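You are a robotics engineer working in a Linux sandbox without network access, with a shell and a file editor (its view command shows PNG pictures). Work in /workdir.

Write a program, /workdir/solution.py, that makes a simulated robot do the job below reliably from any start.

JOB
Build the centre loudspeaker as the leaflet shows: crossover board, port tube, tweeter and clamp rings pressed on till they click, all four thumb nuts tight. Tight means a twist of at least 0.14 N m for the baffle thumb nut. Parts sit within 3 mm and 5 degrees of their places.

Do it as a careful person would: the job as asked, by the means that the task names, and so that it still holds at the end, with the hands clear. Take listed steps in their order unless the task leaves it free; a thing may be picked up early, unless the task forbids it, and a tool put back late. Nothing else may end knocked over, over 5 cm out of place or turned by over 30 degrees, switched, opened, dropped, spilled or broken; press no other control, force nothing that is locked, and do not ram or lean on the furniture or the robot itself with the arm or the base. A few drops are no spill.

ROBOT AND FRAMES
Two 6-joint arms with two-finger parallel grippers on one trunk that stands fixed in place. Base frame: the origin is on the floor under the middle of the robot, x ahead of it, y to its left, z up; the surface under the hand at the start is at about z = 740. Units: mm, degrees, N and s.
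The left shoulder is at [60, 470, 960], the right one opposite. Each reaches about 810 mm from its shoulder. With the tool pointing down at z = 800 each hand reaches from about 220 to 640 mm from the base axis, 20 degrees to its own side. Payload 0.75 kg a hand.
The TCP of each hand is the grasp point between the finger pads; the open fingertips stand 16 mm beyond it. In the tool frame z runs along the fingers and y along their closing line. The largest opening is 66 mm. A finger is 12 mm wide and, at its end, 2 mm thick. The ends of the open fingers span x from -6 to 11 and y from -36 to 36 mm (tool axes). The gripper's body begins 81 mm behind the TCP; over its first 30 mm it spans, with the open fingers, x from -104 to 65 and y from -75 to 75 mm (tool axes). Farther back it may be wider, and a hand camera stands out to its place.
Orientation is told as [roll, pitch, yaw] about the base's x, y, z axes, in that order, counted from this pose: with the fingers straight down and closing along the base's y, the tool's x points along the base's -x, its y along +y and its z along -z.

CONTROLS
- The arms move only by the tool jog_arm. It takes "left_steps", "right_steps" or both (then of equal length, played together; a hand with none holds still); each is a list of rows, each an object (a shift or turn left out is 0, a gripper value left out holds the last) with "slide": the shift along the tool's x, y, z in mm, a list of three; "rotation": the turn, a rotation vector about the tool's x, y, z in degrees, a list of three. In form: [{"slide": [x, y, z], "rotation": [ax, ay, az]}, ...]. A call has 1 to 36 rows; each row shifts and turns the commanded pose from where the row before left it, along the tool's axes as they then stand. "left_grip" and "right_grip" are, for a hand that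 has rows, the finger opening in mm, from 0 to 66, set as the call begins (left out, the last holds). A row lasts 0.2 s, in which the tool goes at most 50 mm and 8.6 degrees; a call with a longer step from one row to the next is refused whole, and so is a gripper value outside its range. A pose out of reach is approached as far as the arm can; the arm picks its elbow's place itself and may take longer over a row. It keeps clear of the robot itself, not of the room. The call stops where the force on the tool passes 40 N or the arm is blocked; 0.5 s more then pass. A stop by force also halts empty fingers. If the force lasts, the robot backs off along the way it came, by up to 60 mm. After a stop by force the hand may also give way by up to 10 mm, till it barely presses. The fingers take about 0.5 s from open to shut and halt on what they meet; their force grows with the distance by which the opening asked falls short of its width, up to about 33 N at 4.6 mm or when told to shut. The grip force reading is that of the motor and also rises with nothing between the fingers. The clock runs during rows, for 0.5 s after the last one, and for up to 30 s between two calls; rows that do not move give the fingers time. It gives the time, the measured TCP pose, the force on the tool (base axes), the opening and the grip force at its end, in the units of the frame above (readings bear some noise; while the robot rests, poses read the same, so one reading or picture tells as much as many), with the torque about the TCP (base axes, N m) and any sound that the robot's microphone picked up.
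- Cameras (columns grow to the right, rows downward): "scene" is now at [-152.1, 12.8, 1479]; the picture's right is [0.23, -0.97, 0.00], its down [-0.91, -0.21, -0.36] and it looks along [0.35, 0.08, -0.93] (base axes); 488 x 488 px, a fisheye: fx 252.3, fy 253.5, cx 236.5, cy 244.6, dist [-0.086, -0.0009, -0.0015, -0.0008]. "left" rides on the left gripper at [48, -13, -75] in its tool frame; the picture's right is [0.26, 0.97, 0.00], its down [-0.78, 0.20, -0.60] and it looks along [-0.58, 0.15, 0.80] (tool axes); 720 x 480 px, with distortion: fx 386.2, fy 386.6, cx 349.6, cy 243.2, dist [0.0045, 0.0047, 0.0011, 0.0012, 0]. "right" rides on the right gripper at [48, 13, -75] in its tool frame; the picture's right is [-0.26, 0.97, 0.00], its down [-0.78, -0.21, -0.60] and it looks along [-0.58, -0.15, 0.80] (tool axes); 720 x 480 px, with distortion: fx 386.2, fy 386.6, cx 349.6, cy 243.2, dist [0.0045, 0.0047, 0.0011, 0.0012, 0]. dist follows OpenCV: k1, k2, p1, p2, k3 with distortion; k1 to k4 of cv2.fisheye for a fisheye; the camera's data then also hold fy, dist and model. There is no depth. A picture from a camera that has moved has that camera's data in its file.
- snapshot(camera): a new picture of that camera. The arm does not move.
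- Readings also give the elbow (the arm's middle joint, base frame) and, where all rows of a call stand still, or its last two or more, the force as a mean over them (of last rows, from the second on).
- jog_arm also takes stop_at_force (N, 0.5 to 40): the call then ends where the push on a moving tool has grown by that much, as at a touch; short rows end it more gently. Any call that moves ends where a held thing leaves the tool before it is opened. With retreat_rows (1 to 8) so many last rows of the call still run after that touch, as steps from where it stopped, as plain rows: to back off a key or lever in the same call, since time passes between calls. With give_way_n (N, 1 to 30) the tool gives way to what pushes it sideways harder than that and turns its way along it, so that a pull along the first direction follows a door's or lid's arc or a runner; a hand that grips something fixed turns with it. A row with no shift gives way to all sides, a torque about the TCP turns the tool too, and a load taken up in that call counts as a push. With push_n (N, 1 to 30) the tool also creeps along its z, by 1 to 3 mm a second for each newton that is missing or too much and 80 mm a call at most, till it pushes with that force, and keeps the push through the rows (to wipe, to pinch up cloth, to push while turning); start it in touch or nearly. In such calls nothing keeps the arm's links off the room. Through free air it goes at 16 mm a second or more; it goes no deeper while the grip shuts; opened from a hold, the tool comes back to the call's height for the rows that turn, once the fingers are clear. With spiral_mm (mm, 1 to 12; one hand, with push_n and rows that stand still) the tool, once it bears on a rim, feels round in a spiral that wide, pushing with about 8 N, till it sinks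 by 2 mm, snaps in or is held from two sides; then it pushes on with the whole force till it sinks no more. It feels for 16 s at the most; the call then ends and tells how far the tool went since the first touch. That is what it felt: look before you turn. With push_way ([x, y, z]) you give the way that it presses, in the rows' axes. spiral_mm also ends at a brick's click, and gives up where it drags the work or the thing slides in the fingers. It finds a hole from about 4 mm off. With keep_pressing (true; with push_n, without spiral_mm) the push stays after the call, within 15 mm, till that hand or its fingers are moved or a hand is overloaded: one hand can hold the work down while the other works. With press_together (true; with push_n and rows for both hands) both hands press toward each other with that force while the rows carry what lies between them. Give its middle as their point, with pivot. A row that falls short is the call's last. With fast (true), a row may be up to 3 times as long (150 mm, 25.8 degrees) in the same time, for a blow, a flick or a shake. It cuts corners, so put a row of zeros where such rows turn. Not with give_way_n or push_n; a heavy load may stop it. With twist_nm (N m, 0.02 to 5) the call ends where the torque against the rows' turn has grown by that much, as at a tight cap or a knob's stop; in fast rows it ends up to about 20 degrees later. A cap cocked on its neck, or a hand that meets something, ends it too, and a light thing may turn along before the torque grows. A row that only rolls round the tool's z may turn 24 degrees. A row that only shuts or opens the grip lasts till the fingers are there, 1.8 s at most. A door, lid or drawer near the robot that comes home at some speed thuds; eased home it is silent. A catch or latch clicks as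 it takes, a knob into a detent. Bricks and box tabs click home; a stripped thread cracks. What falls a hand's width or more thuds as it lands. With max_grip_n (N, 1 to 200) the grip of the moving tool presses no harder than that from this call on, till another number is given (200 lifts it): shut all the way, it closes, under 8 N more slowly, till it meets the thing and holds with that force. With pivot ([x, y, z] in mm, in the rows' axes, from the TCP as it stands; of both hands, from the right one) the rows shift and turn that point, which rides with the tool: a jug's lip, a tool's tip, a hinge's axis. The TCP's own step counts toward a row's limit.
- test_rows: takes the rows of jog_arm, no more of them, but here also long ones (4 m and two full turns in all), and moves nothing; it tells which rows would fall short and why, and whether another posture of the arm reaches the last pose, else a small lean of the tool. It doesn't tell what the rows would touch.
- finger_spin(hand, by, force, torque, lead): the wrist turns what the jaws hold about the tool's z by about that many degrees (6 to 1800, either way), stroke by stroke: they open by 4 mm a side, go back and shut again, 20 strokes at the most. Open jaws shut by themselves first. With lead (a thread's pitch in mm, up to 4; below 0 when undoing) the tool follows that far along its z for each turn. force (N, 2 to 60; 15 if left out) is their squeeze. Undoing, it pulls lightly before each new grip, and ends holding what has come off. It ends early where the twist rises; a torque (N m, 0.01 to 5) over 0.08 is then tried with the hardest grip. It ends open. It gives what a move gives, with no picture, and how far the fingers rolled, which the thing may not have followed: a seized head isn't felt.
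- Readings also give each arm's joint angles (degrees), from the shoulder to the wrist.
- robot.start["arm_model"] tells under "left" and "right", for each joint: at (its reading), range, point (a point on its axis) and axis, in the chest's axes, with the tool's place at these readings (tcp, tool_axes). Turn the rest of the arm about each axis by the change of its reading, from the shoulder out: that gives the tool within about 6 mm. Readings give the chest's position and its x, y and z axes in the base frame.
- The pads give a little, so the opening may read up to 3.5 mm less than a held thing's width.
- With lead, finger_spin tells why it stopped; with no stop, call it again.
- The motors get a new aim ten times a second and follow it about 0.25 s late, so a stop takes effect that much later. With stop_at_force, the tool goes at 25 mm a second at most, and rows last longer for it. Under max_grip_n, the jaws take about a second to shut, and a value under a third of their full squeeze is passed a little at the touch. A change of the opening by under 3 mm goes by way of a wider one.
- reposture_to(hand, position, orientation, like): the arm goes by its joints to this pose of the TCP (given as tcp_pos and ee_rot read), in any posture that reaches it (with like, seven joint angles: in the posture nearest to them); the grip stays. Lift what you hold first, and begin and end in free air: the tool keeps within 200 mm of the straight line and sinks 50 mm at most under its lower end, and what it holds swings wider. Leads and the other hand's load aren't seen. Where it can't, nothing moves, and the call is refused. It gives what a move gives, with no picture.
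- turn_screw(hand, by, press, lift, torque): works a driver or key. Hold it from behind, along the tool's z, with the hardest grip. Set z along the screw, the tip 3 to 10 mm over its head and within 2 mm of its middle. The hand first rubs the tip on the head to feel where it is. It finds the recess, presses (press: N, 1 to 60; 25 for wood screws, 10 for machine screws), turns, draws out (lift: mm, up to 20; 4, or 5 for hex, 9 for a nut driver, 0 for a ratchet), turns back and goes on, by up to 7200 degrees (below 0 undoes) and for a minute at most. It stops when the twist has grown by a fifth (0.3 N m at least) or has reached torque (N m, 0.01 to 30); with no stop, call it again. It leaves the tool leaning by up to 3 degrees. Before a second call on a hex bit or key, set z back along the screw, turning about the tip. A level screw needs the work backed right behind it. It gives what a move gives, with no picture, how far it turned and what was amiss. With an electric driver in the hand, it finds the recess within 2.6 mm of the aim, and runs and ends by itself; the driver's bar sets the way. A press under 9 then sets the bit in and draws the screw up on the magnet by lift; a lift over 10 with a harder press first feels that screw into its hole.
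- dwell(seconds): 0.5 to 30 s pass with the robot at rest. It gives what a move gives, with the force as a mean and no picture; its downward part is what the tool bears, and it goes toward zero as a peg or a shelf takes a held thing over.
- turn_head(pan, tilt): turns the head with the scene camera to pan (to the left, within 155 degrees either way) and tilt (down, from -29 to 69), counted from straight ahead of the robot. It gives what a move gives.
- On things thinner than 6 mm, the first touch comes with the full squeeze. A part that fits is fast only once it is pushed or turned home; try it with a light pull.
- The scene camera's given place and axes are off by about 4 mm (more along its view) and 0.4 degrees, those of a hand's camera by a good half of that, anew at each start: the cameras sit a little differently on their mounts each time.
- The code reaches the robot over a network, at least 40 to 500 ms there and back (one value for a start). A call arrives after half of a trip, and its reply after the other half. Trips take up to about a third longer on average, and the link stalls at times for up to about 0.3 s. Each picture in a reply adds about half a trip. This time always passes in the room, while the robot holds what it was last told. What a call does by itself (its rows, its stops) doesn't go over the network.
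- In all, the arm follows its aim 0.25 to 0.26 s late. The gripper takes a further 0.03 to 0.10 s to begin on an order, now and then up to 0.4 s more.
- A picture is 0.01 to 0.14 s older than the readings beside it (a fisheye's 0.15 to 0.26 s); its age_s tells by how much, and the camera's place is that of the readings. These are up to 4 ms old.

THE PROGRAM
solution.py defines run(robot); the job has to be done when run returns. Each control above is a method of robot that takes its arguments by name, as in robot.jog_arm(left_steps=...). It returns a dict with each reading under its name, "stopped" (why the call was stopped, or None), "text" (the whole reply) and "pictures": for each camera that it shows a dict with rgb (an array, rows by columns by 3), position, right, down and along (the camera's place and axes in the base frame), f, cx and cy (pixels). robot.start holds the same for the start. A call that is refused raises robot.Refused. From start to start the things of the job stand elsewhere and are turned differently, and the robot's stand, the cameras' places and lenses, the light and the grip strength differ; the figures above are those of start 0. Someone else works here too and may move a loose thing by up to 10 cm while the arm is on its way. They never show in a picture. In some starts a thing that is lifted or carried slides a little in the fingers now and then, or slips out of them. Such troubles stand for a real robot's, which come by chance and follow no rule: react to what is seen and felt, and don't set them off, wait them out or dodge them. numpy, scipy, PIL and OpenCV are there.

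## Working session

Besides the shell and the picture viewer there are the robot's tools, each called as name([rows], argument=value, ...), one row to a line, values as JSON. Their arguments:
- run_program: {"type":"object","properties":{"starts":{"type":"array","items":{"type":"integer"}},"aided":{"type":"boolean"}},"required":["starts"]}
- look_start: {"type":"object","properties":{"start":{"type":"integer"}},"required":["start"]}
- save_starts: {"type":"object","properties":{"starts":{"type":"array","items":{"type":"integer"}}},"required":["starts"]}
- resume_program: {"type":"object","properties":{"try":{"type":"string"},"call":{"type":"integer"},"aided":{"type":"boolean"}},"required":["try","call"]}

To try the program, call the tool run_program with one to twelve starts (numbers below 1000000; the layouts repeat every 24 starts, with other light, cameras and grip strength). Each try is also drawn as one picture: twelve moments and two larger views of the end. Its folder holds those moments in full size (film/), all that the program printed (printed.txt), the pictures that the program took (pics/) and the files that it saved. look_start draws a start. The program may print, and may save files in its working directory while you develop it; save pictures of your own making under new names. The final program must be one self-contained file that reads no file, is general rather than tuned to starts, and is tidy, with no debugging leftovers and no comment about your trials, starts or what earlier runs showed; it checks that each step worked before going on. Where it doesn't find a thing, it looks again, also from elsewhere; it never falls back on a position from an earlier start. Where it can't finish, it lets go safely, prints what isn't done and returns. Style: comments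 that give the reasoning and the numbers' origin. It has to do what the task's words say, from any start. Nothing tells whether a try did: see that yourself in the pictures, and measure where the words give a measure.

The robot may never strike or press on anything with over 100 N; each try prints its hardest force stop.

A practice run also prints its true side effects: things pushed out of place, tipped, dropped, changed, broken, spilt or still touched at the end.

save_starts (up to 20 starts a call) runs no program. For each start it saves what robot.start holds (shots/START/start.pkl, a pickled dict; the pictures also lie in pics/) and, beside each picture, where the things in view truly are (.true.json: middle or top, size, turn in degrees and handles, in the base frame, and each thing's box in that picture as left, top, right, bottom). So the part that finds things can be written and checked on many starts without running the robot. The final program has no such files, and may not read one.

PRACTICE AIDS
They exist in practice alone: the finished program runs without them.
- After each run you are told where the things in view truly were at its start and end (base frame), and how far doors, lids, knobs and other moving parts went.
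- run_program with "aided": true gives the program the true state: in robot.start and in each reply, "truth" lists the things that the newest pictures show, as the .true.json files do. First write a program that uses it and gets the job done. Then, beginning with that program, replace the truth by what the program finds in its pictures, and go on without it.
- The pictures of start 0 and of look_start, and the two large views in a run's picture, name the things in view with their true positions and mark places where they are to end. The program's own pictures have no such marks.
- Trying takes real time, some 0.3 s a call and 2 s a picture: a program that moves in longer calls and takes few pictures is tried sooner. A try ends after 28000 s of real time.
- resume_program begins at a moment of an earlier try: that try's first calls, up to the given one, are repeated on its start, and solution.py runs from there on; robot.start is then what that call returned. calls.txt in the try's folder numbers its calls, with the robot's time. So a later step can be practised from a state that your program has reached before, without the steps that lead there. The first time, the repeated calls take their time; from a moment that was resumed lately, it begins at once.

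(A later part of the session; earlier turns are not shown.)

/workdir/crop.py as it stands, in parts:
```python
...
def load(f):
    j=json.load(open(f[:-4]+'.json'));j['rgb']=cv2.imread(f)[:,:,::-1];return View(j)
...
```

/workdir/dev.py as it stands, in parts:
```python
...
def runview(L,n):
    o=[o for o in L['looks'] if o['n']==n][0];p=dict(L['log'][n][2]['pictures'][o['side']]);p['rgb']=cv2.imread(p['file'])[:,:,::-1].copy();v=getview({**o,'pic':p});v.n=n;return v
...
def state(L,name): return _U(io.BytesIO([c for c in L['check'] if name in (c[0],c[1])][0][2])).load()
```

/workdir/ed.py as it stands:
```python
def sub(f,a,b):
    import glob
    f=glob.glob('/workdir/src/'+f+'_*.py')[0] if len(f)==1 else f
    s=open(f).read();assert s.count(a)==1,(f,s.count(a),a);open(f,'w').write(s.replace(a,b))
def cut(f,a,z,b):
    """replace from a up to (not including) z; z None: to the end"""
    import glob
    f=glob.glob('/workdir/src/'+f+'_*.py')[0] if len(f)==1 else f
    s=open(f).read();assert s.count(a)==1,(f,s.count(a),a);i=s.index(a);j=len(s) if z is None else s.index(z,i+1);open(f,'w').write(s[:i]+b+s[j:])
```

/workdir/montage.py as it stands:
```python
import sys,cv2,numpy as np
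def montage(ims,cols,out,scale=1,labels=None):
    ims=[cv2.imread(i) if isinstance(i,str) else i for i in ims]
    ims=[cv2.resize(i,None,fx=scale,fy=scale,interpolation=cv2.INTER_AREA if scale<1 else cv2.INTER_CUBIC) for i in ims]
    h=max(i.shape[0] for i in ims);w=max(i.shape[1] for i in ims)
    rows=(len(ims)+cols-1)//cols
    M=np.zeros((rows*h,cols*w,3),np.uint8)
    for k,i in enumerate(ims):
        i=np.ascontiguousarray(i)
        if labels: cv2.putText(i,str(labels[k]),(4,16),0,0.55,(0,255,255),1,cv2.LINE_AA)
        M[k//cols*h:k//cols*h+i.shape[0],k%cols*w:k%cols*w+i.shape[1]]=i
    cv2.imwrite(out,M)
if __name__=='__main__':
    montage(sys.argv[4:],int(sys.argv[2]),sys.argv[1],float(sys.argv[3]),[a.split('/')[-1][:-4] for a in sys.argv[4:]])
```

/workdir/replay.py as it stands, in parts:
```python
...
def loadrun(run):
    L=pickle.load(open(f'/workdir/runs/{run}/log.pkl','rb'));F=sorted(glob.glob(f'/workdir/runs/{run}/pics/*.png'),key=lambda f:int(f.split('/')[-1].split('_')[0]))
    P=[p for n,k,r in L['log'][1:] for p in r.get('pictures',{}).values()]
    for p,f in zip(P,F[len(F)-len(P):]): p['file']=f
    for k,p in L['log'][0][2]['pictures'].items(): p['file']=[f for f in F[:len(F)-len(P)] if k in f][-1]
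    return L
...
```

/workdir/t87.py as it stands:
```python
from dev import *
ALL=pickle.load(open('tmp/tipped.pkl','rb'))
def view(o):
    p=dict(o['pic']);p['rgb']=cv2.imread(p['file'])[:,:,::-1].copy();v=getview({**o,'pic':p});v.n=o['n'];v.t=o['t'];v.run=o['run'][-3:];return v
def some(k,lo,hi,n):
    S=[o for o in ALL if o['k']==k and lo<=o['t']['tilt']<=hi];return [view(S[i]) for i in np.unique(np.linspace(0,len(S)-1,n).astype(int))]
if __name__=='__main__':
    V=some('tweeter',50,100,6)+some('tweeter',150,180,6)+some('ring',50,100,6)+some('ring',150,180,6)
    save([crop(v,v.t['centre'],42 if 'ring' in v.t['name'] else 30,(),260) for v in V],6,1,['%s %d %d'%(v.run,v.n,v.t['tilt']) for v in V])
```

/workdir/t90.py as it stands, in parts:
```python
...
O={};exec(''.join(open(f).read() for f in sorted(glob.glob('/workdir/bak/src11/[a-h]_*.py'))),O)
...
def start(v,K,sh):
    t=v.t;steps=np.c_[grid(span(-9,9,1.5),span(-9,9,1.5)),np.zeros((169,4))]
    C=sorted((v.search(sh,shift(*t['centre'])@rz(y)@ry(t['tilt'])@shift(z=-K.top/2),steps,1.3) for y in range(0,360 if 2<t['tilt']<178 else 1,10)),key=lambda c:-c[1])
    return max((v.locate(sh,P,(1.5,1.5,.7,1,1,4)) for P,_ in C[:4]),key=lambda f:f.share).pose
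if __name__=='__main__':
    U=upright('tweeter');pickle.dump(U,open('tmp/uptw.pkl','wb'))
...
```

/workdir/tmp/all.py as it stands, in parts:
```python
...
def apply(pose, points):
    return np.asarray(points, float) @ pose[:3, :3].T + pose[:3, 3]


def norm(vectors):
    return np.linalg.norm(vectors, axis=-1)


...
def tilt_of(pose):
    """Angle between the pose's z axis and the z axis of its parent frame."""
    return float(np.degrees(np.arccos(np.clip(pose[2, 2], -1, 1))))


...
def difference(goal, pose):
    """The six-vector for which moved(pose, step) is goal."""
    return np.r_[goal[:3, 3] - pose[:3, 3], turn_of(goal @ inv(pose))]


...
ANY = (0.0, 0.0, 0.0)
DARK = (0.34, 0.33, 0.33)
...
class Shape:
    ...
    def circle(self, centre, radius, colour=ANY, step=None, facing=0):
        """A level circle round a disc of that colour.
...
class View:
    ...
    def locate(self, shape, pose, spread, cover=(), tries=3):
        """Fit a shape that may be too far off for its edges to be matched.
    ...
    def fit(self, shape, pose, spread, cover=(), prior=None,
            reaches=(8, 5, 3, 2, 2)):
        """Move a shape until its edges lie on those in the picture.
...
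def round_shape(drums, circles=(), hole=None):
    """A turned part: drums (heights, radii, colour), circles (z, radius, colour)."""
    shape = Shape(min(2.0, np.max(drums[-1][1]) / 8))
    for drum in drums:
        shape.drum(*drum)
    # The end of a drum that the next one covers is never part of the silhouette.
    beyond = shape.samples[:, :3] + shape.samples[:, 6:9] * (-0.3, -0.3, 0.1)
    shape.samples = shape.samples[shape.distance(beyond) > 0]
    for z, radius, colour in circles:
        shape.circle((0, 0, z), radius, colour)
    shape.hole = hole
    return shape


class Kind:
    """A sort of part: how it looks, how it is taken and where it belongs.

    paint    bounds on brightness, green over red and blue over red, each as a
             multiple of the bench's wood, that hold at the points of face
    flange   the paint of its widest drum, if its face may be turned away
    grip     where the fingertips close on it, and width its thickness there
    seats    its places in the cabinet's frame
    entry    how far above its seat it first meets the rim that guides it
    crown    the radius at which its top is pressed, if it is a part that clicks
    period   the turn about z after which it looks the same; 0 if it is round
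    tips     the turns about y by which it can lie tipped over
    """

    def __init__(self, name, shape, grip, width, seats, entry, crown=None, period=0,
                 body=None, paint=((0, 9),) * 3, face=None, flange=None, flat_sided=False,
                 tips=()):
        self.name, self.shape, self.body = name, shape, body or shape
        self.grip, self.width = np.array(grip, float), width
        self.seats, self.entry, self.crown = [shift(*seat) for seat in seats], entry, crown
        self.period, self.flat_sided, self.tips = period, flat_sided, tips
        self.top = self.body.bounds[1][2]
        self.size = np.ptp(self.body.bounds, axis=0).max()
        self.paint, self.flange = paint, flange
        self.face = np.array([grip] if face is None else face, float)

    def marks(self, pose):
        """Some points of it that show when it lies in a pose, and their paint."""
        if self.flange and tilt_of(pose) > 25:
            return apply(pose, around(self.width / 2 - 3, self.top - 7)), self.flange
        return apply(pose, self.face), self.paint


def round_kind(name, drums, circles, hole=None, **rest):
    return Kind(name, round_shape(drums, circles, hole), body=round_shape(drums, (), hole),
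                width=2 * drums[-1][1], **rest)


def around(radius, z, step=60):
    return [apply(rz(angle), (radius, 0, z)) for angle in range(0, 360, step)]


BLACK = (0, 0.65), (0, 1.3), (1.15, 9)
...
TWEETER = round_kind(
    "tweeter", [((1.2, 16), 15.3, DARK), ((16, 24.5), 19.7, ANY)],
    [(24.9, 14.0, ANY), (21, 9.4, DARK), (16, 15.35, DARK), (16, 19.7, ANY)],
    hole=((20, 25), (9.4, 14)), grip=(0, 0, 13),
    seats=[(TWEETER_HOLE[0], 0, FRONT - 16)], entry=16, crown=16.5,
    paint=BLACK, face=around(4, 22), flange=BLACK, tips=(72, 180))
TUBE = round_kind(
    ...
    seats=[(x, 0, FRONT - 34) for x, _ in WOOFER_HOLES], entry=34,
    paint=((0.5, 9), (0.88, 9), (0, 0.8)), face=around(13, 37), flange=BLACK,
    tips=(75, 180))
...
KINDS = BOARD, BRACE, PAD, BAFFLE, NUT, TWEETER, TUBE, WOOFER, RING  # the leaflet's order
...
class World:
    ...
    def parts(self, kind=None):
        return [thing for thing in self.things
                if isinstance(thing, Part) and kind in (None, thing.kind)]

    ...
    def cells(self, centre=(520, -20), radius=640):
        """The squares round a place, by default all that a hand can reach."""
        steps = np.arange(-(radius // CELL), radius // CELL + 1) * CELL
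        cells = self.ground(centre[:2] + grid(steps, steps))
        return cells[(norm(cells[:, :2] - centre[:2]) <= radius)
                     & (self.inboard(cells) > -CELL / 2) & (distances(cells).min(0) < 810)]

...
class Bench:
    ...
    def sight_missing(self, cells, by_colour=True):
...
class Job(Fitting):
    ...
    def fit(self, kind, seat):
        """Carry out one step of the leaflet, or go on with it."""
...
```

View /workdir/tmp/m.png

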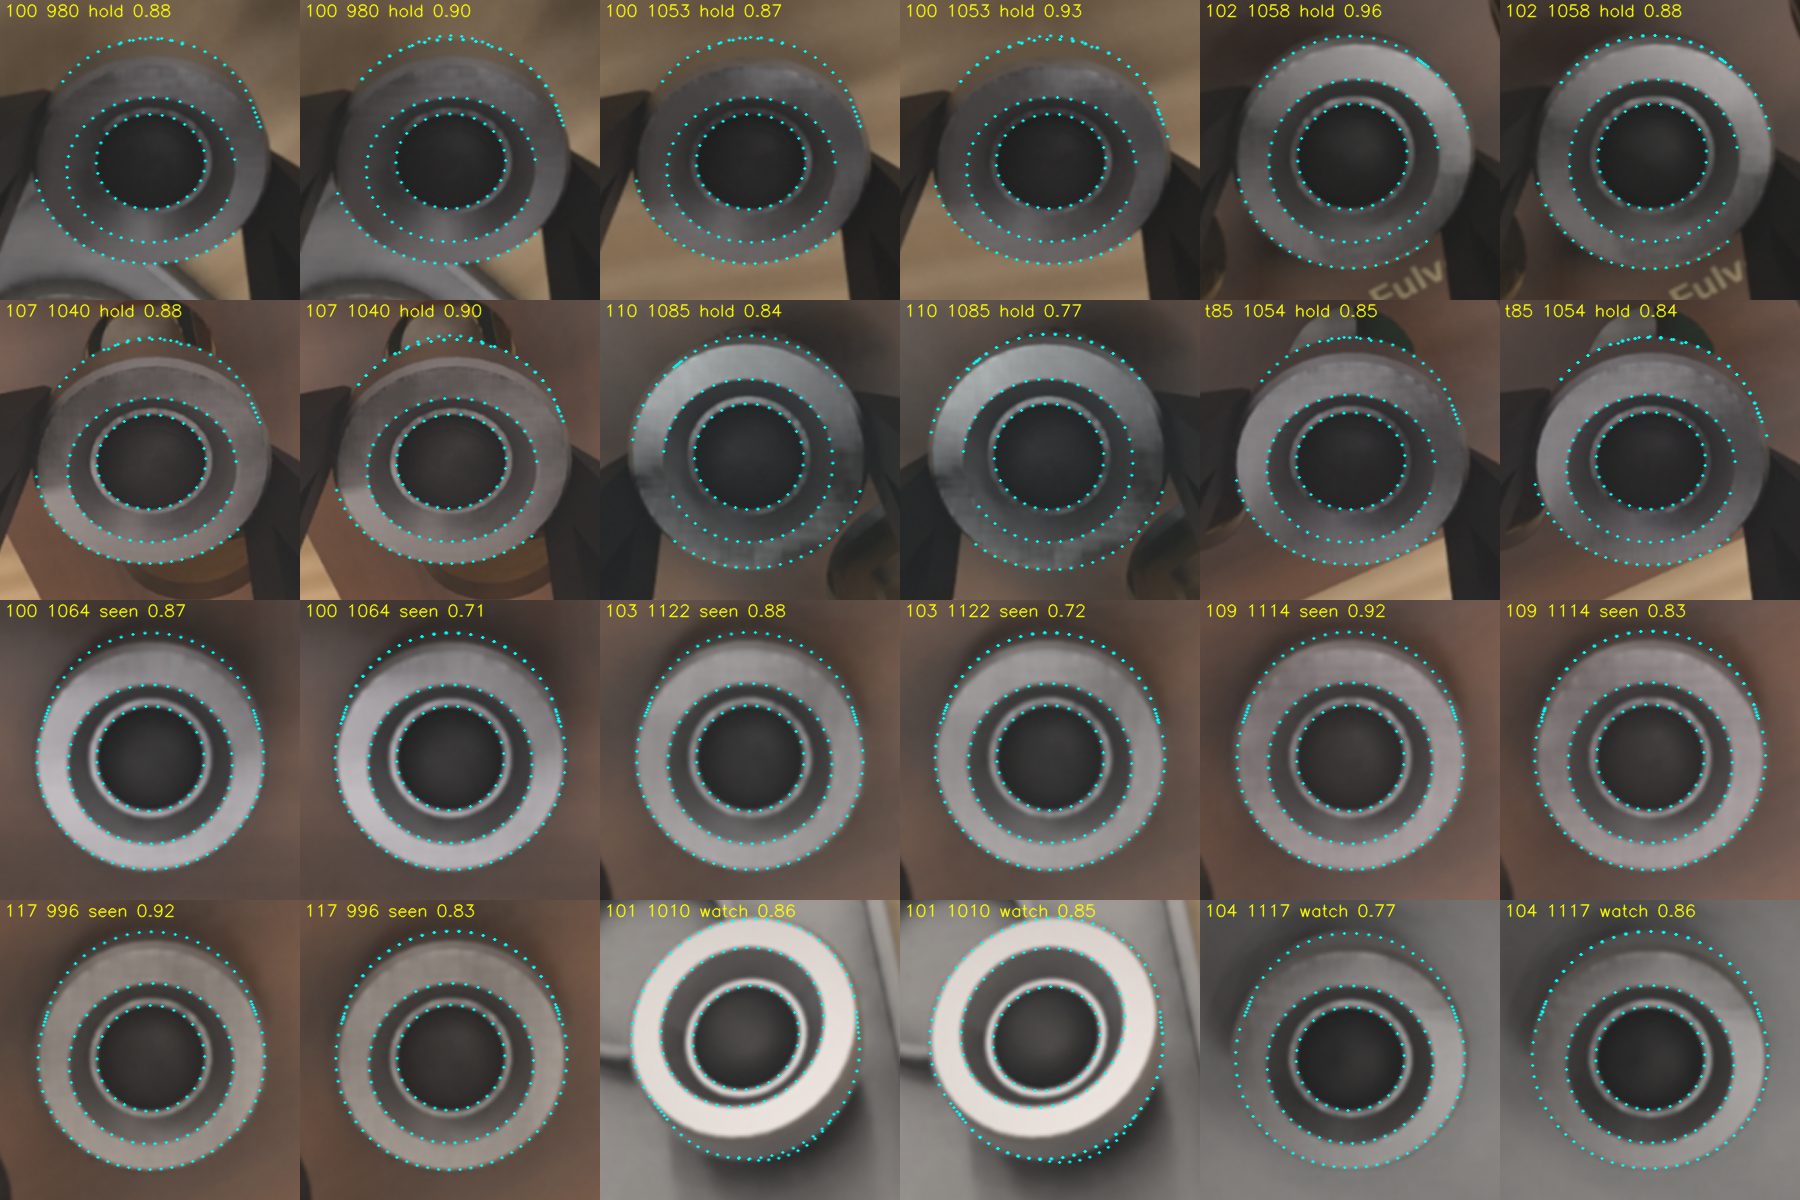

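```bash
cd /workdir && python3 - <<'E'
from ed import *
sub('f','''    for z, radius, colour in circles:
        shape.circle((0, 0, z), radius, colour)
''','''    for z, radius, colour in circles:  # one on a drum's end takes the place of that
        shape.samples = shape.samples[np.hypot(norm(shape.samples[:, :2]) - radius,
                                               shape.samples[:, 2] - z) > 0.5]
        shape.circle((0, 0, z), radius, colour)
''')
E
cat > t91.py <<'E'
from t90 import *
U=pickle.load(open('tmp/uptw.pkl','rb'));K=TWEETER;H=((20,25),(9.4,14))
def mk(rf,zt,zf=16,extra=()): return round_shape([((1.2,zf),15.3,DARK),((zf,zt),rf,ANY)],[(24.9,14,ANY),(21,9.4,DARK),(zf,15.35,DARK),(zf,np.ravel(rf)[0],ANY),*extra],H)
S={'old':O['TWEETER'].shape,'19.7':mk(19.7,24.5),'19.5':mk(19.5,24.6),'19.3':mk(19.3,24.7),'19.5/15':mk(19.5,24.7,15.3),'19.5+':mk(19.5,24.6,16,[(1.2,15.3,ANY)])}
print(list(S));res=collections.defaultdict(list)
for o in U:
    v=view(o);F=[v.fit(s,o['P'],(1,1,1,1,1,.01),reaches=(3,2,2)) for s in S.values()]
    if F[0].share>.45: res[o['what']].append([[f.share,norm(difference(f.pose,F[0].pose)[:2]),difference(f.pose,F[0].pose)[2]] for f in F])
for k in res: r=np.array(res[k]);print(k,len(r),'share',r[:,:,0].mean(0),'min',r[:,:,0].min(0),'xy',r[:,:,1].mean(0),'z',r[:,:,2].mean(0))
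for V in some('tweeter',50,100,14),some('tweeter',150,180,10):
    r=[]
    for v in V:
        P=start(v,K,S['19.7']);r.append([v.locate(s,P,(1,1,.5,.5,.5,2)).share for s in S.values()])
    print(np.mean(r,0),np.min(r,0))
E
export OMP_NUM_THREADS=1; python3 t91.py
```

```text
['old', '19.7', '19.5', '19.3', '19.5/15', '19.5+']
hold 72 share [0.87 0.82 0.81 0.8  0.84 0.81] min [0.52 0.45 0.48 0.47 0.47 0.48] xy [0.   0.37 0.26 0.18 0.33 0.23] z [ 0.    0.25 -0.02 -0.08 -0.01 -0.03]
seen 24 share [0.93 0.86 0.91 0.93 0.9  0.91] min [0.87 0.78 0.83 0.89 0.84 0.83] xy [0.   0.18 0.15 0.08 0.13 0.15] z [ 0.   -0.69 -0.59 -0.06 -0.66 -0.59]
watch 10 share [0.81 0.82 0.8  0.8  0.8  0.8 ] min [0.62 0.69 0.73 0.64 0.74 0.73] xy [0.   0.44 0.28 0.29 0.24 0.29] z [ 0.    0.07 -0.26 -0.14 -0.24 -0.27]
[0.65 0.83 0.79 0.72 0.78 0.78] [0.5  0.76 0.66 0.56 0.53 0.65]
[0.75 0.86 0.8  0.74 0.83 0.8 ] [0.52 0.7  0.65 0.6  0.62 0.75]
```

```bash
cd /workdir && sed -i "s/^S={'old'.*/S={'old':O['TWEETER'].shape,'19.7':mk(19.7,24.5),'c':mk((19.8,19.3),24.7),'c2':mk((19.8,19.4),24.7,15.7),'c3':mk((19.9,19.4),24.7,16)}/" t91.py; export OMP_NUM_THREADS=1; python3 t91.py
```

```text
['old', '19.7', 'c', 'c2', 'c3']
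hold 72 share [0.87 0.82 0.87 0.88 0.87] min [0.52 0.45 0.46 0.47 0.46] xy [0.   0.37 0.2  0.21 0.23] z [ 0.    0.25  0.01 -0.15 -0.17]
seen 24 share [0.93 0.86 0.92 0.93 0.92] min [0.87 0.78 0.85 0.85 0.85] xy [0.   0.18 0.08 0.08 0.07] z [ 0.   -0.69  0.05 -0.24 -0.25]
watch 10 share [0.81 0.82 0.88 0.89 0.89] min [0.62 0.69 0.82 0.81 0.84] xy [0.   0.44 0.3  0.29 0.31] z [0.   0.07 0.14 0.05 0.03]
[0.65 0.83 0.82 0.82 0.83] [0.5  0.76 0.75 0.75 0.75]
[0.75 0.86 0.85 0.85 0.86] [0.52 0.7  0.67 0.66 0.68]
```

```bash
cd /workdir && python3 - <<'E'
from ed import *
sub('f','''((16, 24.5), 19.7, ANY)],
    [(24.9, 14.0, ANY), (21, 9.4, DARK), (16, 15.35, DARK), (16, 19.7, ANY)],''','''((16, 24.7), (19.8, 19.3), ANY)],
    [(24.9, 14.0, ANY), (21, 9.4, DARK), (16, 15.35, DARK), (16, 19.8, ANY)],''')
sub('f','width=2 * drums[-1][1], **rest','width=2 * np.min(drums[-1][1]), **rest')
sub('f','''    flange   the paint of its widest drum, if its face may be turned away
''','''    black    points in a black piece of it, for when its face is turned away
''')
sub('f','face=None, flange=None, flat','face=None, black=None, flat')
sub('f','self.paint, self.flange = paint, flange','self.paint, self.black = paint, black')
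sub('f','''        if self.flange and tilt_of(pose) > 25:
            return apply(pose, around(self.width / 2 - 3, self.top - 7)), self.flange
''','''        if self.black and tilt_of(pose) > 25:
            return apply(pose, self.black), BLACK
''')
sub('f','face=around(4, 22), flange=BLACK,','face=around(4, 22), black=around(9, 3),')
sub('f','face=around(13, 37), flange=BLACK,','face=around(13, 37), black=around(24, 35),')
E
ls runs | grep 038; for r in 133 134 135 136 138 139 141 142; do echo == $r; grep -E "^(TEST|DROP|FOUND|HELD|FAILED|Trying|carry)|close|settled" runs/038_start$r/out.txt | cut -c1-170 | tail -42 | head -60 > tmp/g$r.txt; wc -l tmp/g$r.txt; done; grep -nE "^(DROP|FOUND)" runs/038_*/out.txt | cut -c1-260 | sed 's/runs.038_start//; s/.out.txt//' | head -120
```

```text
038_start132
038_start133
038_start134
038_start135
038_start136
038_start137
038_start138
038_start139
038_start140
038_start141
038_start142
038_start143
== 133
23 tmp/g133.txt
== 134
42 tmp/g134.txt
== 135
39 tmp/g135.txt
== 136
42 tmp/g136.txt
== 138
42 tmp/g138.txt
== 139
38 tmp/g139.txt
== 141
32 tmp/g141.txt
== 142
42 tmp/g142.txt
132:56:DROP woofer [ 515. -249.  795.] 92 183
132:59:FOUND [([310.0, 330.6, 767.2], 0), ([511.2, -239.2, 770.7], 84)] TRUE [([309.0, 330.0, 767.0], 0), ([510.0, -237.0, 772.0], 85)] 197
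132:78:DROP tweeter [ 417. -401.  790.] 85 250
132:83:FOUND [([415.5, -379.9, 762.1], 20)] TRUE [([415.0, -377.0, 763.0], 21)] 268
132:96:DROP clamp ring [ 474. -379.  800.] 89 300
132:99:FOUND [([614.9, -92.9, 745.9], 0), ([463.0, -376.9, 775.3], 90)] TRUE [([614.0, -91.0, 746.0], 0), ([462.0, -375.0, 775.0], 90)] 316
132:124:DROP woofer [ 490. -394.  839.] 4 380
132:127:FOUND [([310.0, 330.6, 767.2], 0), ([479.3, -420.9, 765.9], 91)] TRUE [([309.0, 330.0, 767.0], 0), ([479.0, -418.0, 767.0], 91)] 394
132:155:DROP port tube [ 470. -360.  801.] 75 467
132:158:FOUND [([474.5, -377.2, 760.8], 85)] TRUE [([474.0, -375.0, 761.0], 84)] 481
132:177:DROP tweeter [ 477. -353.  834.] 21 536
132:180:FOUND [([402.6, -332.6, 758.1], 180)] TRUE [([402.0, -330.0, 758.0], 180)] 550
132:207:DROP clamp ring [ 454. -384.  880.] 22 623
132:211:FOUND [([614.9, -92.9, 745.9], 0), ([436.6, -343.9, 775.4], 90)] TRUE [([614.0, -91.0, 746.0], 0), ([436.0, -342.0, 776.0], 90)] 637
133:83:DROP woofer [ 428. -191.  786.] 78 312
133:86:FOUND [([380.0, -110.1, 767.2], 0), ([433.5, -178.3, 768.8], 74)] TRUE [([377.0, -112.0, 767.0], 0), ([431.0, -179.0, 769.0], 75)] 326
133:91:DROP woofer [ 577. -286.  794.] 170 340
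133:94:FOUND [([380.0, -110.1, 767.2], 0), ([583.4, -284.4, 767.9], 180)] TRUE [([377.0, -111.0, 767.0], 0), ([578.0, -288.0, 773.0], 171)] 354
134:64:DROP woofer [ 501. -410.  794.] 85 199
134:79:FOUND [([413.9, -239.0, 767.6], 0), ([500.7, -409.3, 770.5], 87)] TRUE [([504.0, -410.0, 772.0], 87), ([417.0, -240.0, 767.0], 0)] 341
134:84:DROP woofer [ 399. -409.  794.] 173 355
134:87:FOUND [([413.9, -239.0, 767.6], 0), ([402.6, -398.8, 766.5], 169)] TRUE [([406.0, -398.0, 772.0], 168), ([417.0, -240.0, 767.0], 0)] 369
134:112:DROP tweeter [ 491. -332.  800.] 93 443
134:113:FOUND [([468.9, -309.9, 758.3], 0)] TRUE [([472.0, -310.0, 758.0], 0)] 453
134:118:DROP tweeter [ 449. -409.  798.] 76 466
134:119:FOUND [([457.7, -387.2, 758.4], 0)] TRUE [([460.0, -388.0, 758.0], 0)] 476
134:138:DROP clamp ring [ 491. -414.  831.] 23 528
134:141:FOUND [([620.0, -420.3, 746.0], 0), ([486.1, -422.5, 755.6], 8)] TRUE [([626.0, -419.0, 746.0], 0), ([489.0, -423.0, 756.0], 8)] 542
134:154:DROP port tube [ 545. -266.  785.] 82 574
134:157:FOUND [([575.6, -246.3, 752.2], 84)] TRUE [([577.0, -247.0, 755.0], 84)] 588
135:63:DROP woofer [ 502. -310.  798.] 96 197
135:66:FOUND [([401.9, -148.2, 767.4], 0), ([511.8, -296.5, 768.4], 75)] TRUE [([404.0, -147.0, 767.0], 0), ([514.0, -296.0, 768.0], 75)] 211
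135:85:DROP tweeter [ 481. -184.  795.] 94 265
135:96:FOUND [([364.3, -156.3, 763.6], 72)] TRUE [([367.0, -155.0, 764.0], 72)] 295
135:115:DROP tweeter [ 523. -246.  851.] 21 346
135:120:FOUND [([503.3, -245.1, 765.5], 166)] TRUE [([619.0, -357.0, 758.0], 72)] 364
136:74:DROP woofer [ 557. -233.  796.] 95 239
136:77:FOUND [([714.7, -210.7, 761.7], 0), ([586.8, -203.0, 770.3], 9)] TRUE [([586.0, -203.0, 769.0], 9), ([714.0, -211.0, 761.0], 0)] 253
136:82:DROP woofer [ 522. -322.  801.] 85 266
136:85:FOUND [([714.7, -210.7, 761.7], 0), ([517.3, -338.7, 768.4], 75)] TRUE [([517.0, -339.0, 768.0], 75), ([714.0, -211.0, 761.0], 0)] 280
136:104:DROP tweeter [ 477. -324.  785.] 87 333
136:171:FOUND [] TRUE [([459.0, -329.0, 765.0], 63)] 621
137:56:DROP woofer [ 460. -309.  800.] 83 197
137:59:FOUND [([687.5, -244.7, 759.8], 0), ([500.0, -379.2, 761.2], 75)] TRUE [([691.0, -239.0, 761.0], 0), ([504.0, -375.0, 763.0], 75)] 211
137:78:DROP tweeter [ 461. -327.  791.] 81 264
137:79:FOUND [([432.1, -347.6, 752.3], 0)] TRUE [([436.0, -344.0, 752.0], 0)] 274
137:103:DROP clamp ring [ 484. -131.  806.] 79 339
137:108:FOUND [([620.6, 130.8, 746.0], 0), ([454.1, -97.4, 751.5], 175)] TRUE [([619.0, 136.0, 746.0], 0), ([456.0, -94.0, 752.0], 180)] 357
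138:60:DROP woofer [ 499. -399.  802.] 85 182
138:81:FOUND [([607.1, -211.9, 767.1], 0), ([503.0, -423.0, 766.6], 92)] TRUE [([599.0, -213.0, 767.0], 0), ([500.0, -422.0, 768.0], 92)] 307
138:100:DROP tweeter [ 521. -408.  784.] 81 362
138:105:FOUND [([502.3, -452.9, 757.3], 72)] TRUE [([500.0, -452.0, 758.0], 72)] 380
138:124:DROP tweeter [ 625. -301.  826.] 11 431
138:133:FOUND [([566.4, -379.2, 763.5], 72)] TRUE [([564.0, -379.0, 764.0], 72)] 457
138:167:DROP clamp ring [ 541. -368.  833.] 20 550
138:170:FOUND [([516.7, -211.7, 752.2], 0), ([538.5, -360.3, 755.6], 8)] TRUE [([511.0, -213.0, 752.0], 0), ([536.0, -360.0, 756.0], 8)] 566
138:195:DROP port tube [ 532. -343.  791.] 75 638
138:198:FOUND [([527.4, -341.3, 760.8], 85)] TRUE [([525.0, -341.0, 761.0], 84)] 652
138:217:DROP woofer [ 515. -371.  863.] 24 705
138:220:FOUND [([520.0, 166.5, 761.2], 0), ([416.6, -398.0, 763.8], 175)] TRUE [([414.0, -396.0, 769.0], 175), ([519.0, 168.0, 761.0], 0)] 717
139:66:DROP woofer [435. -59. 788.] 76 203
139:69:FOUND [([627.5, 85.8, 761.1], 0), ([438.3, -59.9, 768.5], 75)] TRUE [([438.0, -56.0, 769.0], 75), ([625.0, 92.0, 761.0], 0)] 217
139:97:DROP tweeter [ 579. -247.  799.] 80 296
139:112:FOUND [([461.4, -231.4, 751.8], 166)] TRUE [([675.0, -202.0, 758.0], 72)] 378
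140:60:DROP woofer [ 365. -406.  790.] 79 194
140:63:FOUND [([418.0, -192.3, 767.4], 0), ([374.9, -414.1, 768.4], 75)] TRUE [([420.0, -193.0, 767.0], 0), ([377.0, -415.0, 769.0], 76)] 208
140:82:DROP tweeter [ 491. -395.  788.] 99 261
140:99:FOUND [([481.6, -430.1, 755.7], 24)] TRUE [([483.0, -430.0, 757.0], 25)] 348
140:113:DROP clamp ring [ 485. -384.  808.] 79 381
140:138:FOUND [([569.2, -73.8, 745.9], 0), ([444.3, -397.6, 758.4], 178)] TRUE [([446.0, -398.0, 758.0], 177)] 514
140:190:DROP port tube [ 406. -439.  785.] 86 658
140:193:FOUND [([415.9, -432.4, 757.0], 70)] TRUE [([418.0, -433.0, 760.0], 70)] 672
141:70:DROP woofer [ 524. -211.  794.] 74 216
141:73:FOUND [([479.1, -72.7, 767.5], 0), ([522.0, -210.2, 768.7], 75)] TRUE [([525.0, -211.0, 769.0], 75), ([483.0, -73.0, 767.0], 0)] 236
141:78:DROP woofer [558. -91. 794.] 79 250
141:81:FOUND [([522.0, -210.2, 768.7], 75), ([565.0, -104.7, 768.4], 75)] TRUE [([525.0, -211.0, 769.0], 75), ([569.0, -105.0, 768.0], 75)] 264
141:100:DROP tweeter [ 396. -238.  789.] 73 317
141:105:FOUND [([396.3, -238.1, 763.6], 72)] TRUE [([400.0, -238.0, 764.0], 72)] 335
142:60:DROP woofer [ 447. -150.  787.] 73 194
142:63:FOUND [([617.5, -102.4, 761.3], 0), ([439.6, -88.1, 762.7], 75)] TRUE [([610.0, -100.0, 761.0], 0), ([433.0, -86.0, 763.0], 75)] 208
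142:68:DROP woofer [ 441. -410.  805.] 82 221
142:69:FOUND [([439.6, -88.1, 762.7], 75), ([469.5, -458.9, 761.5], 0)] TRUE [([465.0, -456.0, 761.0], 0), ([433.0, -86.0, 763.0], 75)] 229
142:88:DROP tweeter [ 563. -212.  794.] 81 284
142:91:FOUND [([567.6, -142.4, 752.2], 180)] TRUE [([561.0, -140.0, 752.0], 180)] 298
143:73:DROP woofer [ 462. -313.  800.] 84 230
143:74:FOUND [([558.1, -213.9, 767.2], 0), ([461.4, -268.9, 767.4], 0)] TRUE [([555.0, -212.0, 767.0], 0), ([458.0, -268.0, 767.0], 0)] 240
143:88:DROP woofer [ 567. -379.  805.] 160 278
143:91:FOUND [([558.1, -213.9, 767.2], 0), ([577.1, -388.1, 772.1], 164)] TRUE [([555.0, -212.0, 767.0], 0), ([574.0, -386.0, 773.0], 164)] 292
143:132:DROP tweeter [ 518. -378.  798.] 75 408
143:133:FOUND [([501.1, -355.8, 758.3], 0)] TRUE [([498.0, -354.0, 758.0], 0)] 418
143:146:DROP clamp ring [ 565. -398.  803.] 86 450
143:183:FOUND [([736.8, -290.1, 745.8], 0), ([564.5, -426.0, 752.1], 168)] TRUE [([562.0, -424.0, 754.0], 164), ([735.0, -288.0, 746.0], 0)] 648
```

```bash
cd /workdir && cat > t92.py <<'E'
"""replay the search for dropped parts"""
from dev import *
import re,ast
def cases():
    for run in sorted(glob.glob('runs/038_*')):
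        txt=[l for l in open(run+'/out.txt') if l.startswith(('DROP','FOUND'))]
        for d,f in zip(txt[::2],txt[1::2]):
            name=d[5:d.index('[')].strip();at=np.array(d[d.index('[')+1:d.index(']')].split(),float)
            T=ast.literal_eval(f[f.index('TRUE')+5:f.rindex(']')+1]);T.sort(key=lambda t:norm(np.subtract(t[0],at)))
            yield run[5:],[k for k in KINDS if k.name==name][0],at,int(d.split()[-1]),int(f.split()[-1]),T
def setup(run,kind,at,n0,n1,T):
    L=loadrun(run);C=[c for c in L['check']];ns=[c[0] if isinstance(c[0],int) else c[1] for c in C]
    after=[c for c,n in zip(C,ns) if n>=n0];c=after[0] if after else C[-1]
    job=state(L,c[0]);job=job[0] if isinstance(job,tuple) else job;W=job.world
    for p in W.parts(): p.kind=[k for k in KINDS if k.name==p.name][0];p.shape=p.kind.body
    for p in W.parts(kind):
        if len(T)<2 and len(kind.seats)==1 or len(T)>1 and norm(p.middle-T[1][0])>20 or len(T)<2 and p is W.parts(kind)[-1] and len(W.parts(kind))==2: W.things.remove(p)
    return job,[runview(L,o['n']) for o in L['looks'] if n0<o['n']<=min(n1,n0+30)],L
if __name__=='__main__':
  for i,(run,kind,at,n0,n1,T) in enumerate(cases()):
    if i%2!=int(sys.argv[1]) or (len(sys.argv)>2 and not any(a in ('%s/%d %s'%(run,n0,kind.name)) for a in sys.argv[2:])): continue
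    job,V,L=setup(run,kind,at,n0,n1,T);W=job.world;t0=time.time()
    for v in V: v.wood=[a for a in job.arms if a.side==v.side][0].sample.wood
    job.views=V;looks=[];job.look_closely=lambda m,*a:looks.append(m) or [];before=list(W.parts(kind))
    with contextlib.redirect_stdout(io.StringIO()) as out: job.sight_missing(W.cells(at,130))
    new=[p for p in W.parts(kind) if p not in before]
    bad=not new or norm(new[0].middle-T[0][0])>9 or abs(tilt_of(new[0].pose)-T[0][1])>6
    print('BAD' if bad else '   ',run[-3:],n0,kind.name,T[0],[((p.middle-T[0][0]).round(1),round(tilt_of(p.pose))) for p in new],len(looks),re.findall('settled (\S+)',out.getvalue()),'%.0fs'%(time.time()-t0),flush=True)
    if bad: print(out.getvalue())
E
export OMP_NUM_THREADS=1; (timeout 560 python3 t92.py 0 > tmp/a.txt & timeout 560 python3 t92.py 1; wait; cat tmp/a.txt)
```

```text
    132 250 tweeter ([415.0, -377.0, 763.0], 21) [(array([ 0.6, -2.6,  0.6]), 20)] 1 ['0.74'] 3s
BAD 132 380 woofer ([479.0, -418.0, 767.0], 91) [] 0 [] 8s

    132 536 tweeter ([402.0, -330.0, 758.0], 180) [(array([ 0.9, -2.7, -0.2]), 180)] 1 ['0.84'] 10s
    133 312 woofer ([431.0, -179.0, 769.0], 75) [(array([ 2.4,  0.8, -0.3]), 74)] 1 ['0.81'] 10s
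BAD 134 199 woofer ([504.0, -410.0, 772.0], 87) [] 1 ['0.41'] 14s
  close woofer [ 499. -407.  769.] 0.40 [(0.41, 75), (0.35, 180), (0.32, 75)] 0
  settled 0.41 75 [ 499.  -406.9  768.9]

    134 443 tweeter ([472.0, -310.0, 758.0], 0) [(array([-3. , -0.1,  0.5]), 0)] 0 [] 1s
    134 528 clamp ring ([489.0, -423.0, 756.0], 8) [(array([-2.9,  0.8, -0.6]), 7)] 1 ['0.80'] 3s
    135 197 woofer ([514.0, -296.0, 768.0], 75) [(array([-2.2, -0.5,  0.4]), 75)] 1 ['0.85'] 13s
    135 346 tweeter ([619.0, -357.0, 758.0], 72) [(array([-2.7, -0.6,  0.3]), 72)] 3 ['0.00', '0.48', '0.79'] 11s
    136 266 woofer ([517.0, -339.0, 768.0], 75) [(array([0.3, 0.4, 0.3]), 75)] 1 ['0.86'] 13s
    137 197 woofer ([504.0, -375.0, 763.0], 75) [(array([-4. , -4.2, -1.7]), 75)] 1 ['0.79'] 13s
    137 339 clamp ring ([456.0, -94.0, 752.0], 180) [(array([-1.8, -3.5, -0.3]), 176)] 2 ['0.58', '0.86'] 17s
    138 362 tweeter ([500.0, -452.0, 758.0], 72) [(array([ 2.2, -1. , -0. ]), 72)] 1 ['0.72'] 12s
    138 550 clamp ring ([536.0, -360.0, 756.0], 8) [(array([ 2.5, -0.5, -0.1]), 8)] 1 ['0.85'] 4s
    138 705 woofer ([414.0, -396.0, 769.0], 175) [(array([ 2.8, -1.6, -3.5]), 175)] 1 ['0.75'] 13s
    139 296 tweeter ([675.0, -202.0, 758.0], 72) [(array([-2.1, -7.6, -0.1]), 72)] 1 ['0.84'] 13s
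    140 261 tweeter ([483.0, -430.0, 757.0], 25) [(array([-1.5, -0.2, -0.8]), 22)] 1 ['0.76'] 4s
    140 658 port tube ([418.0, -433.0, 760.0], 70) [(array([-2.1,  0.1, -3.3]), 70)] 1 ['0.73'] 12s
    141 250 woofer ([569.0, -105.0, 768.0], 75) [(array([-4. ,  0.1,  0.5]), 75)] 1 ['0.82'] 10s
    142 194 woofer ([433.0, -86.0, 763.0], 75) [(array([ 6.6, -2. , -0.3]), 75)] 1 ['0.80'] 12s
    142 284 tweeter ([561.0, -140.0, 752.0], 180) [(array([ 6.8, -2.3, -0.1]), 180)] 1 ['0.92'] 10s
    143 278 woofer ([574.0, -386.0, 773.0], 164) [(array([ 3., -2., -1.]), 164)] 1 ['0.81'] 11s
BAD 143 450 clamp ring ([562.0, -424.0, 754.0], 164) [] 4 ['0.58', '0.27', '0.57', '0.24'] 17s
  close clamp ring [ 564. -424.  747.] 0.58 [(0.58, 0)] 0
  settled 0.58 0 [ 564.3 -424.1  746.6]
  close clamp ring [ 603. -339.  770.] 0.42 [(0.27, 90), (0.26, 180), (0.24, 90)] 0
  settled 0.27 90 [ 586.8 -308.9  775.7]
  close clamp ring [ 565. -420.  770.] 0.42 [(0.57, 0), (0.42, 90), (0.32, 90)] 0
  settled 0.57 0 [ 564.2 -424.   746.7]
  close clamp ring [ 602. -371.  770.] 0.41 [(0.24, 90), (0.22, 180)] 0
  settled 0.24 90 [ 574.  -349.1  775.7]

    132 183 woofer ([510.0, -237.0, 772.0], 85) [(array([ 1.2, -2.3, -1.2]), 84)] 1 ['0.80'] 14s
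    132 300 clamp ring ([462.0, -375.0, 775.0], 90) [(array([ 1. , -2.1,  0.4]), 90)] 1 ['0.84'] 16s
    132 467 port tube ([474.0, -375.0, 761.0], 84) [(array([ 0.5, -2.8, -2.1]), 85)] 1 ['0.74'] 12s
BAD 132 623 clamp ring ([436.0, -342.0, 776.0], 90) [] 1 ['0.58'] 15s
  close clamp ring [ 436. -344.  776.] 0.77 [(0.58, 90), (0.48, 90), (0.39, 90)] 0
  settled 0.58 90 [ 436.4 -344.5  775.5]

BAD 133 340 woofer ([578.0, -288.0, 773.0], 171) [] 2 ['0.56', '0.32'] 16s
  close woofer [ 583. -284.  767.] 0.56 [(0.56, 180), (0.37, 180), (0.36, 75)] 0
  settled 0.56 180 [ 583.3 -284.   767.4]
  close woofer [ 559. -201.  769.] 0.41 [(0.32, 75), (0.29, 75), (0.27, 180)] 0
  settled 0.32 75 [ 528.1 -213.7  768.9]

BAD 134 355 woofer ([406.0, -398.0, 772.0], 168) [] 1 ['0.51'] 11s
  close woofer [ 401. -396.  767.] 0.46 [(0.51, 180), (0.29, 75), (0.28, 75)] 0
  settled 0.51 180 [ 403.5 -399.7  767.1]

    134 466 tweeter ([460.0, -388.0, 758.0], 0) [(array([-2.5,  0.7,  0.6]), 0)] 0 [] 2s
    134 574 port tube ([577.0, -247.0, 755.0], 84) [(array([-1.4,  0.7, -2.8]), 84)] 1 ['0.75'] 11s
BAD 135 265 tweeter ([367.0, -155.0, 764.0], 72) [] 4 ['0.38', '0.40', '0.44', '0.43'] 19s
  close tweeter [ 503. -162.  758.] 0.46 [(0.38, 0)] 0
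  settled 0.38 0 [ 501.1 -157.7  758.4]
  close tweeter [ 364. -156.  764.] 0.83 [(0.4, 72), (0.39, 0), (0.36, 180)] 0
  settled 0.40 72 [ 386.5 -132.9  764.3]
  close tweeter [ 505. -253.  757.] 0.41 [(0.44, 0), (0.43, 180), (0.31, 72)] 0
  settled 0.44 0 [ 504.5 -254.8  758.3]
  close tweeter [ 408. -171.  764.] 0.41 [(0.43, 72), (0.42, 72), (0.34, 72)] 0
  settled 0.43 72 [ 411.7 -161.4  764.2]

    136 239 woofer ([586.0, -203.0, 769.0], 9) [(array([ 0.8, -0. ,  1.3]), 9)] 1 ['0.95'] 1s
BAD 136 333 tweeter ([459.0, -329.0, 765.0], 63) [] 1 ['0.40'] 10s
  close tweeter [ 549. -250.  759.] 0.43 [(0.4, 0)] 0
  settled 0.40 0 [ 546.7 -244.3  758.6]

    137 264 tweeter ([436.0, -344.0, 752.0], 0) [(array([-4.1, -3.6,  0.4]), 0)] 0 [] 1s
BAD 138 182 woofer ([500.0, -422.0, 768.0], 92) [] 0 [] 8s

BAD 138 431 tweeter ([564.0, -379.0, 764.0], 72) [] 1 ['0.36'] 14s
  close tweeter [ 566. -379.  764.] 0.78 [(0.36, 180), (0.31, 72), (0.3, 72)] 0
  settled 0.36 180 [ 565.6 -381.9  757.8]

    138 638 port tube ([525.0, -341.0, 761.0], 84) [(array([ 2.4, -0.2, -0.2]), 85)] 1 ['0.70'] 10s
    139 203 woofer ([438.0, -56.0, 769.0], 75) [(array([ 0.2, -3.9, -0.7]), 75)] 1 ['0.84'] 12s
    140 194 woofer ([377.0, -415.0, 769.0], 76) [(array([-2.1,  0.8, -0.6]), 75)] 1 ['0.84'] 13s
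BAD 140 381 clamp ring ([446.0, -398.0, 758.0], 177) [] 1 ['0.48'] 14s
  close clamp ring [ 445. -392.  752.] 0.44 [(0.48, 0), (0.31, 0)] 0
  settled 0.48 0 [ 441.6 -392.8  751.6]

BAD 141 216 woofer ([525.0, -211.0, 769.0], 75) [(array([-45.8, 138.6,  -1.3]), 0), (array([-3. ,  0.8, -0.2]), 75)] 1 ['0.85'] 14s
  close woofer [ 522. -210.  769.] 0.85 [(0.85, 75), (0.31, 180), (0.3, 75)] 0
  settled 0.85 75 [ 522.  -210.2  768.8]

    141 317 tweeter ([400.0, -238.0, 764.0], 72) [(array([-3.9,  0.1,  0.4]), 72)] 1 ['0.83'] 13s
    142 221 woofer ([465.0, -456.0, 761.0], 0) [(array([ 4.5, -3. ,  0.5]), 0)] 0 [] 0s
    143 230 woofer ([458.0, -268.0, 767.0], 0) [(array([ 3.4, -0.9,  0.4]), 0)] 0 [] 0s
    143 408 tweeter ([498.0, -354.0, 758.0], 0) [(array([ 2.9, -1.7,  0.4]), 0)] 0 [] 2s
/workdir/t92.py:28: SyntaxWarning: invalid escape sequence '\S'
  print('BAD' if bad else '   ',run[-3:],n0,kind.name,T[0],[((p.middle-T[0][0]).round(1),round(tilt_of(p.pose))) for p in new],len(looks),re.findall('settled (\S+)',out.getvalue()),'%.0fs'%(time.time()-t0),flush=True)
/workdir/t92.py:28: SyntaxWarning: invalid escape sequence '\S'
  print('BAD' if bad else '   ',run[-3:],n0,kind.name,T[0],[((p.middle-T[0][0]).round(1),round(tilt_of(p.pose))) for p in new],len(looks),re.findall('settled (\S+)',out.getvalue()),'%.0fs'%(time.time()-t0),flush=True)
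```

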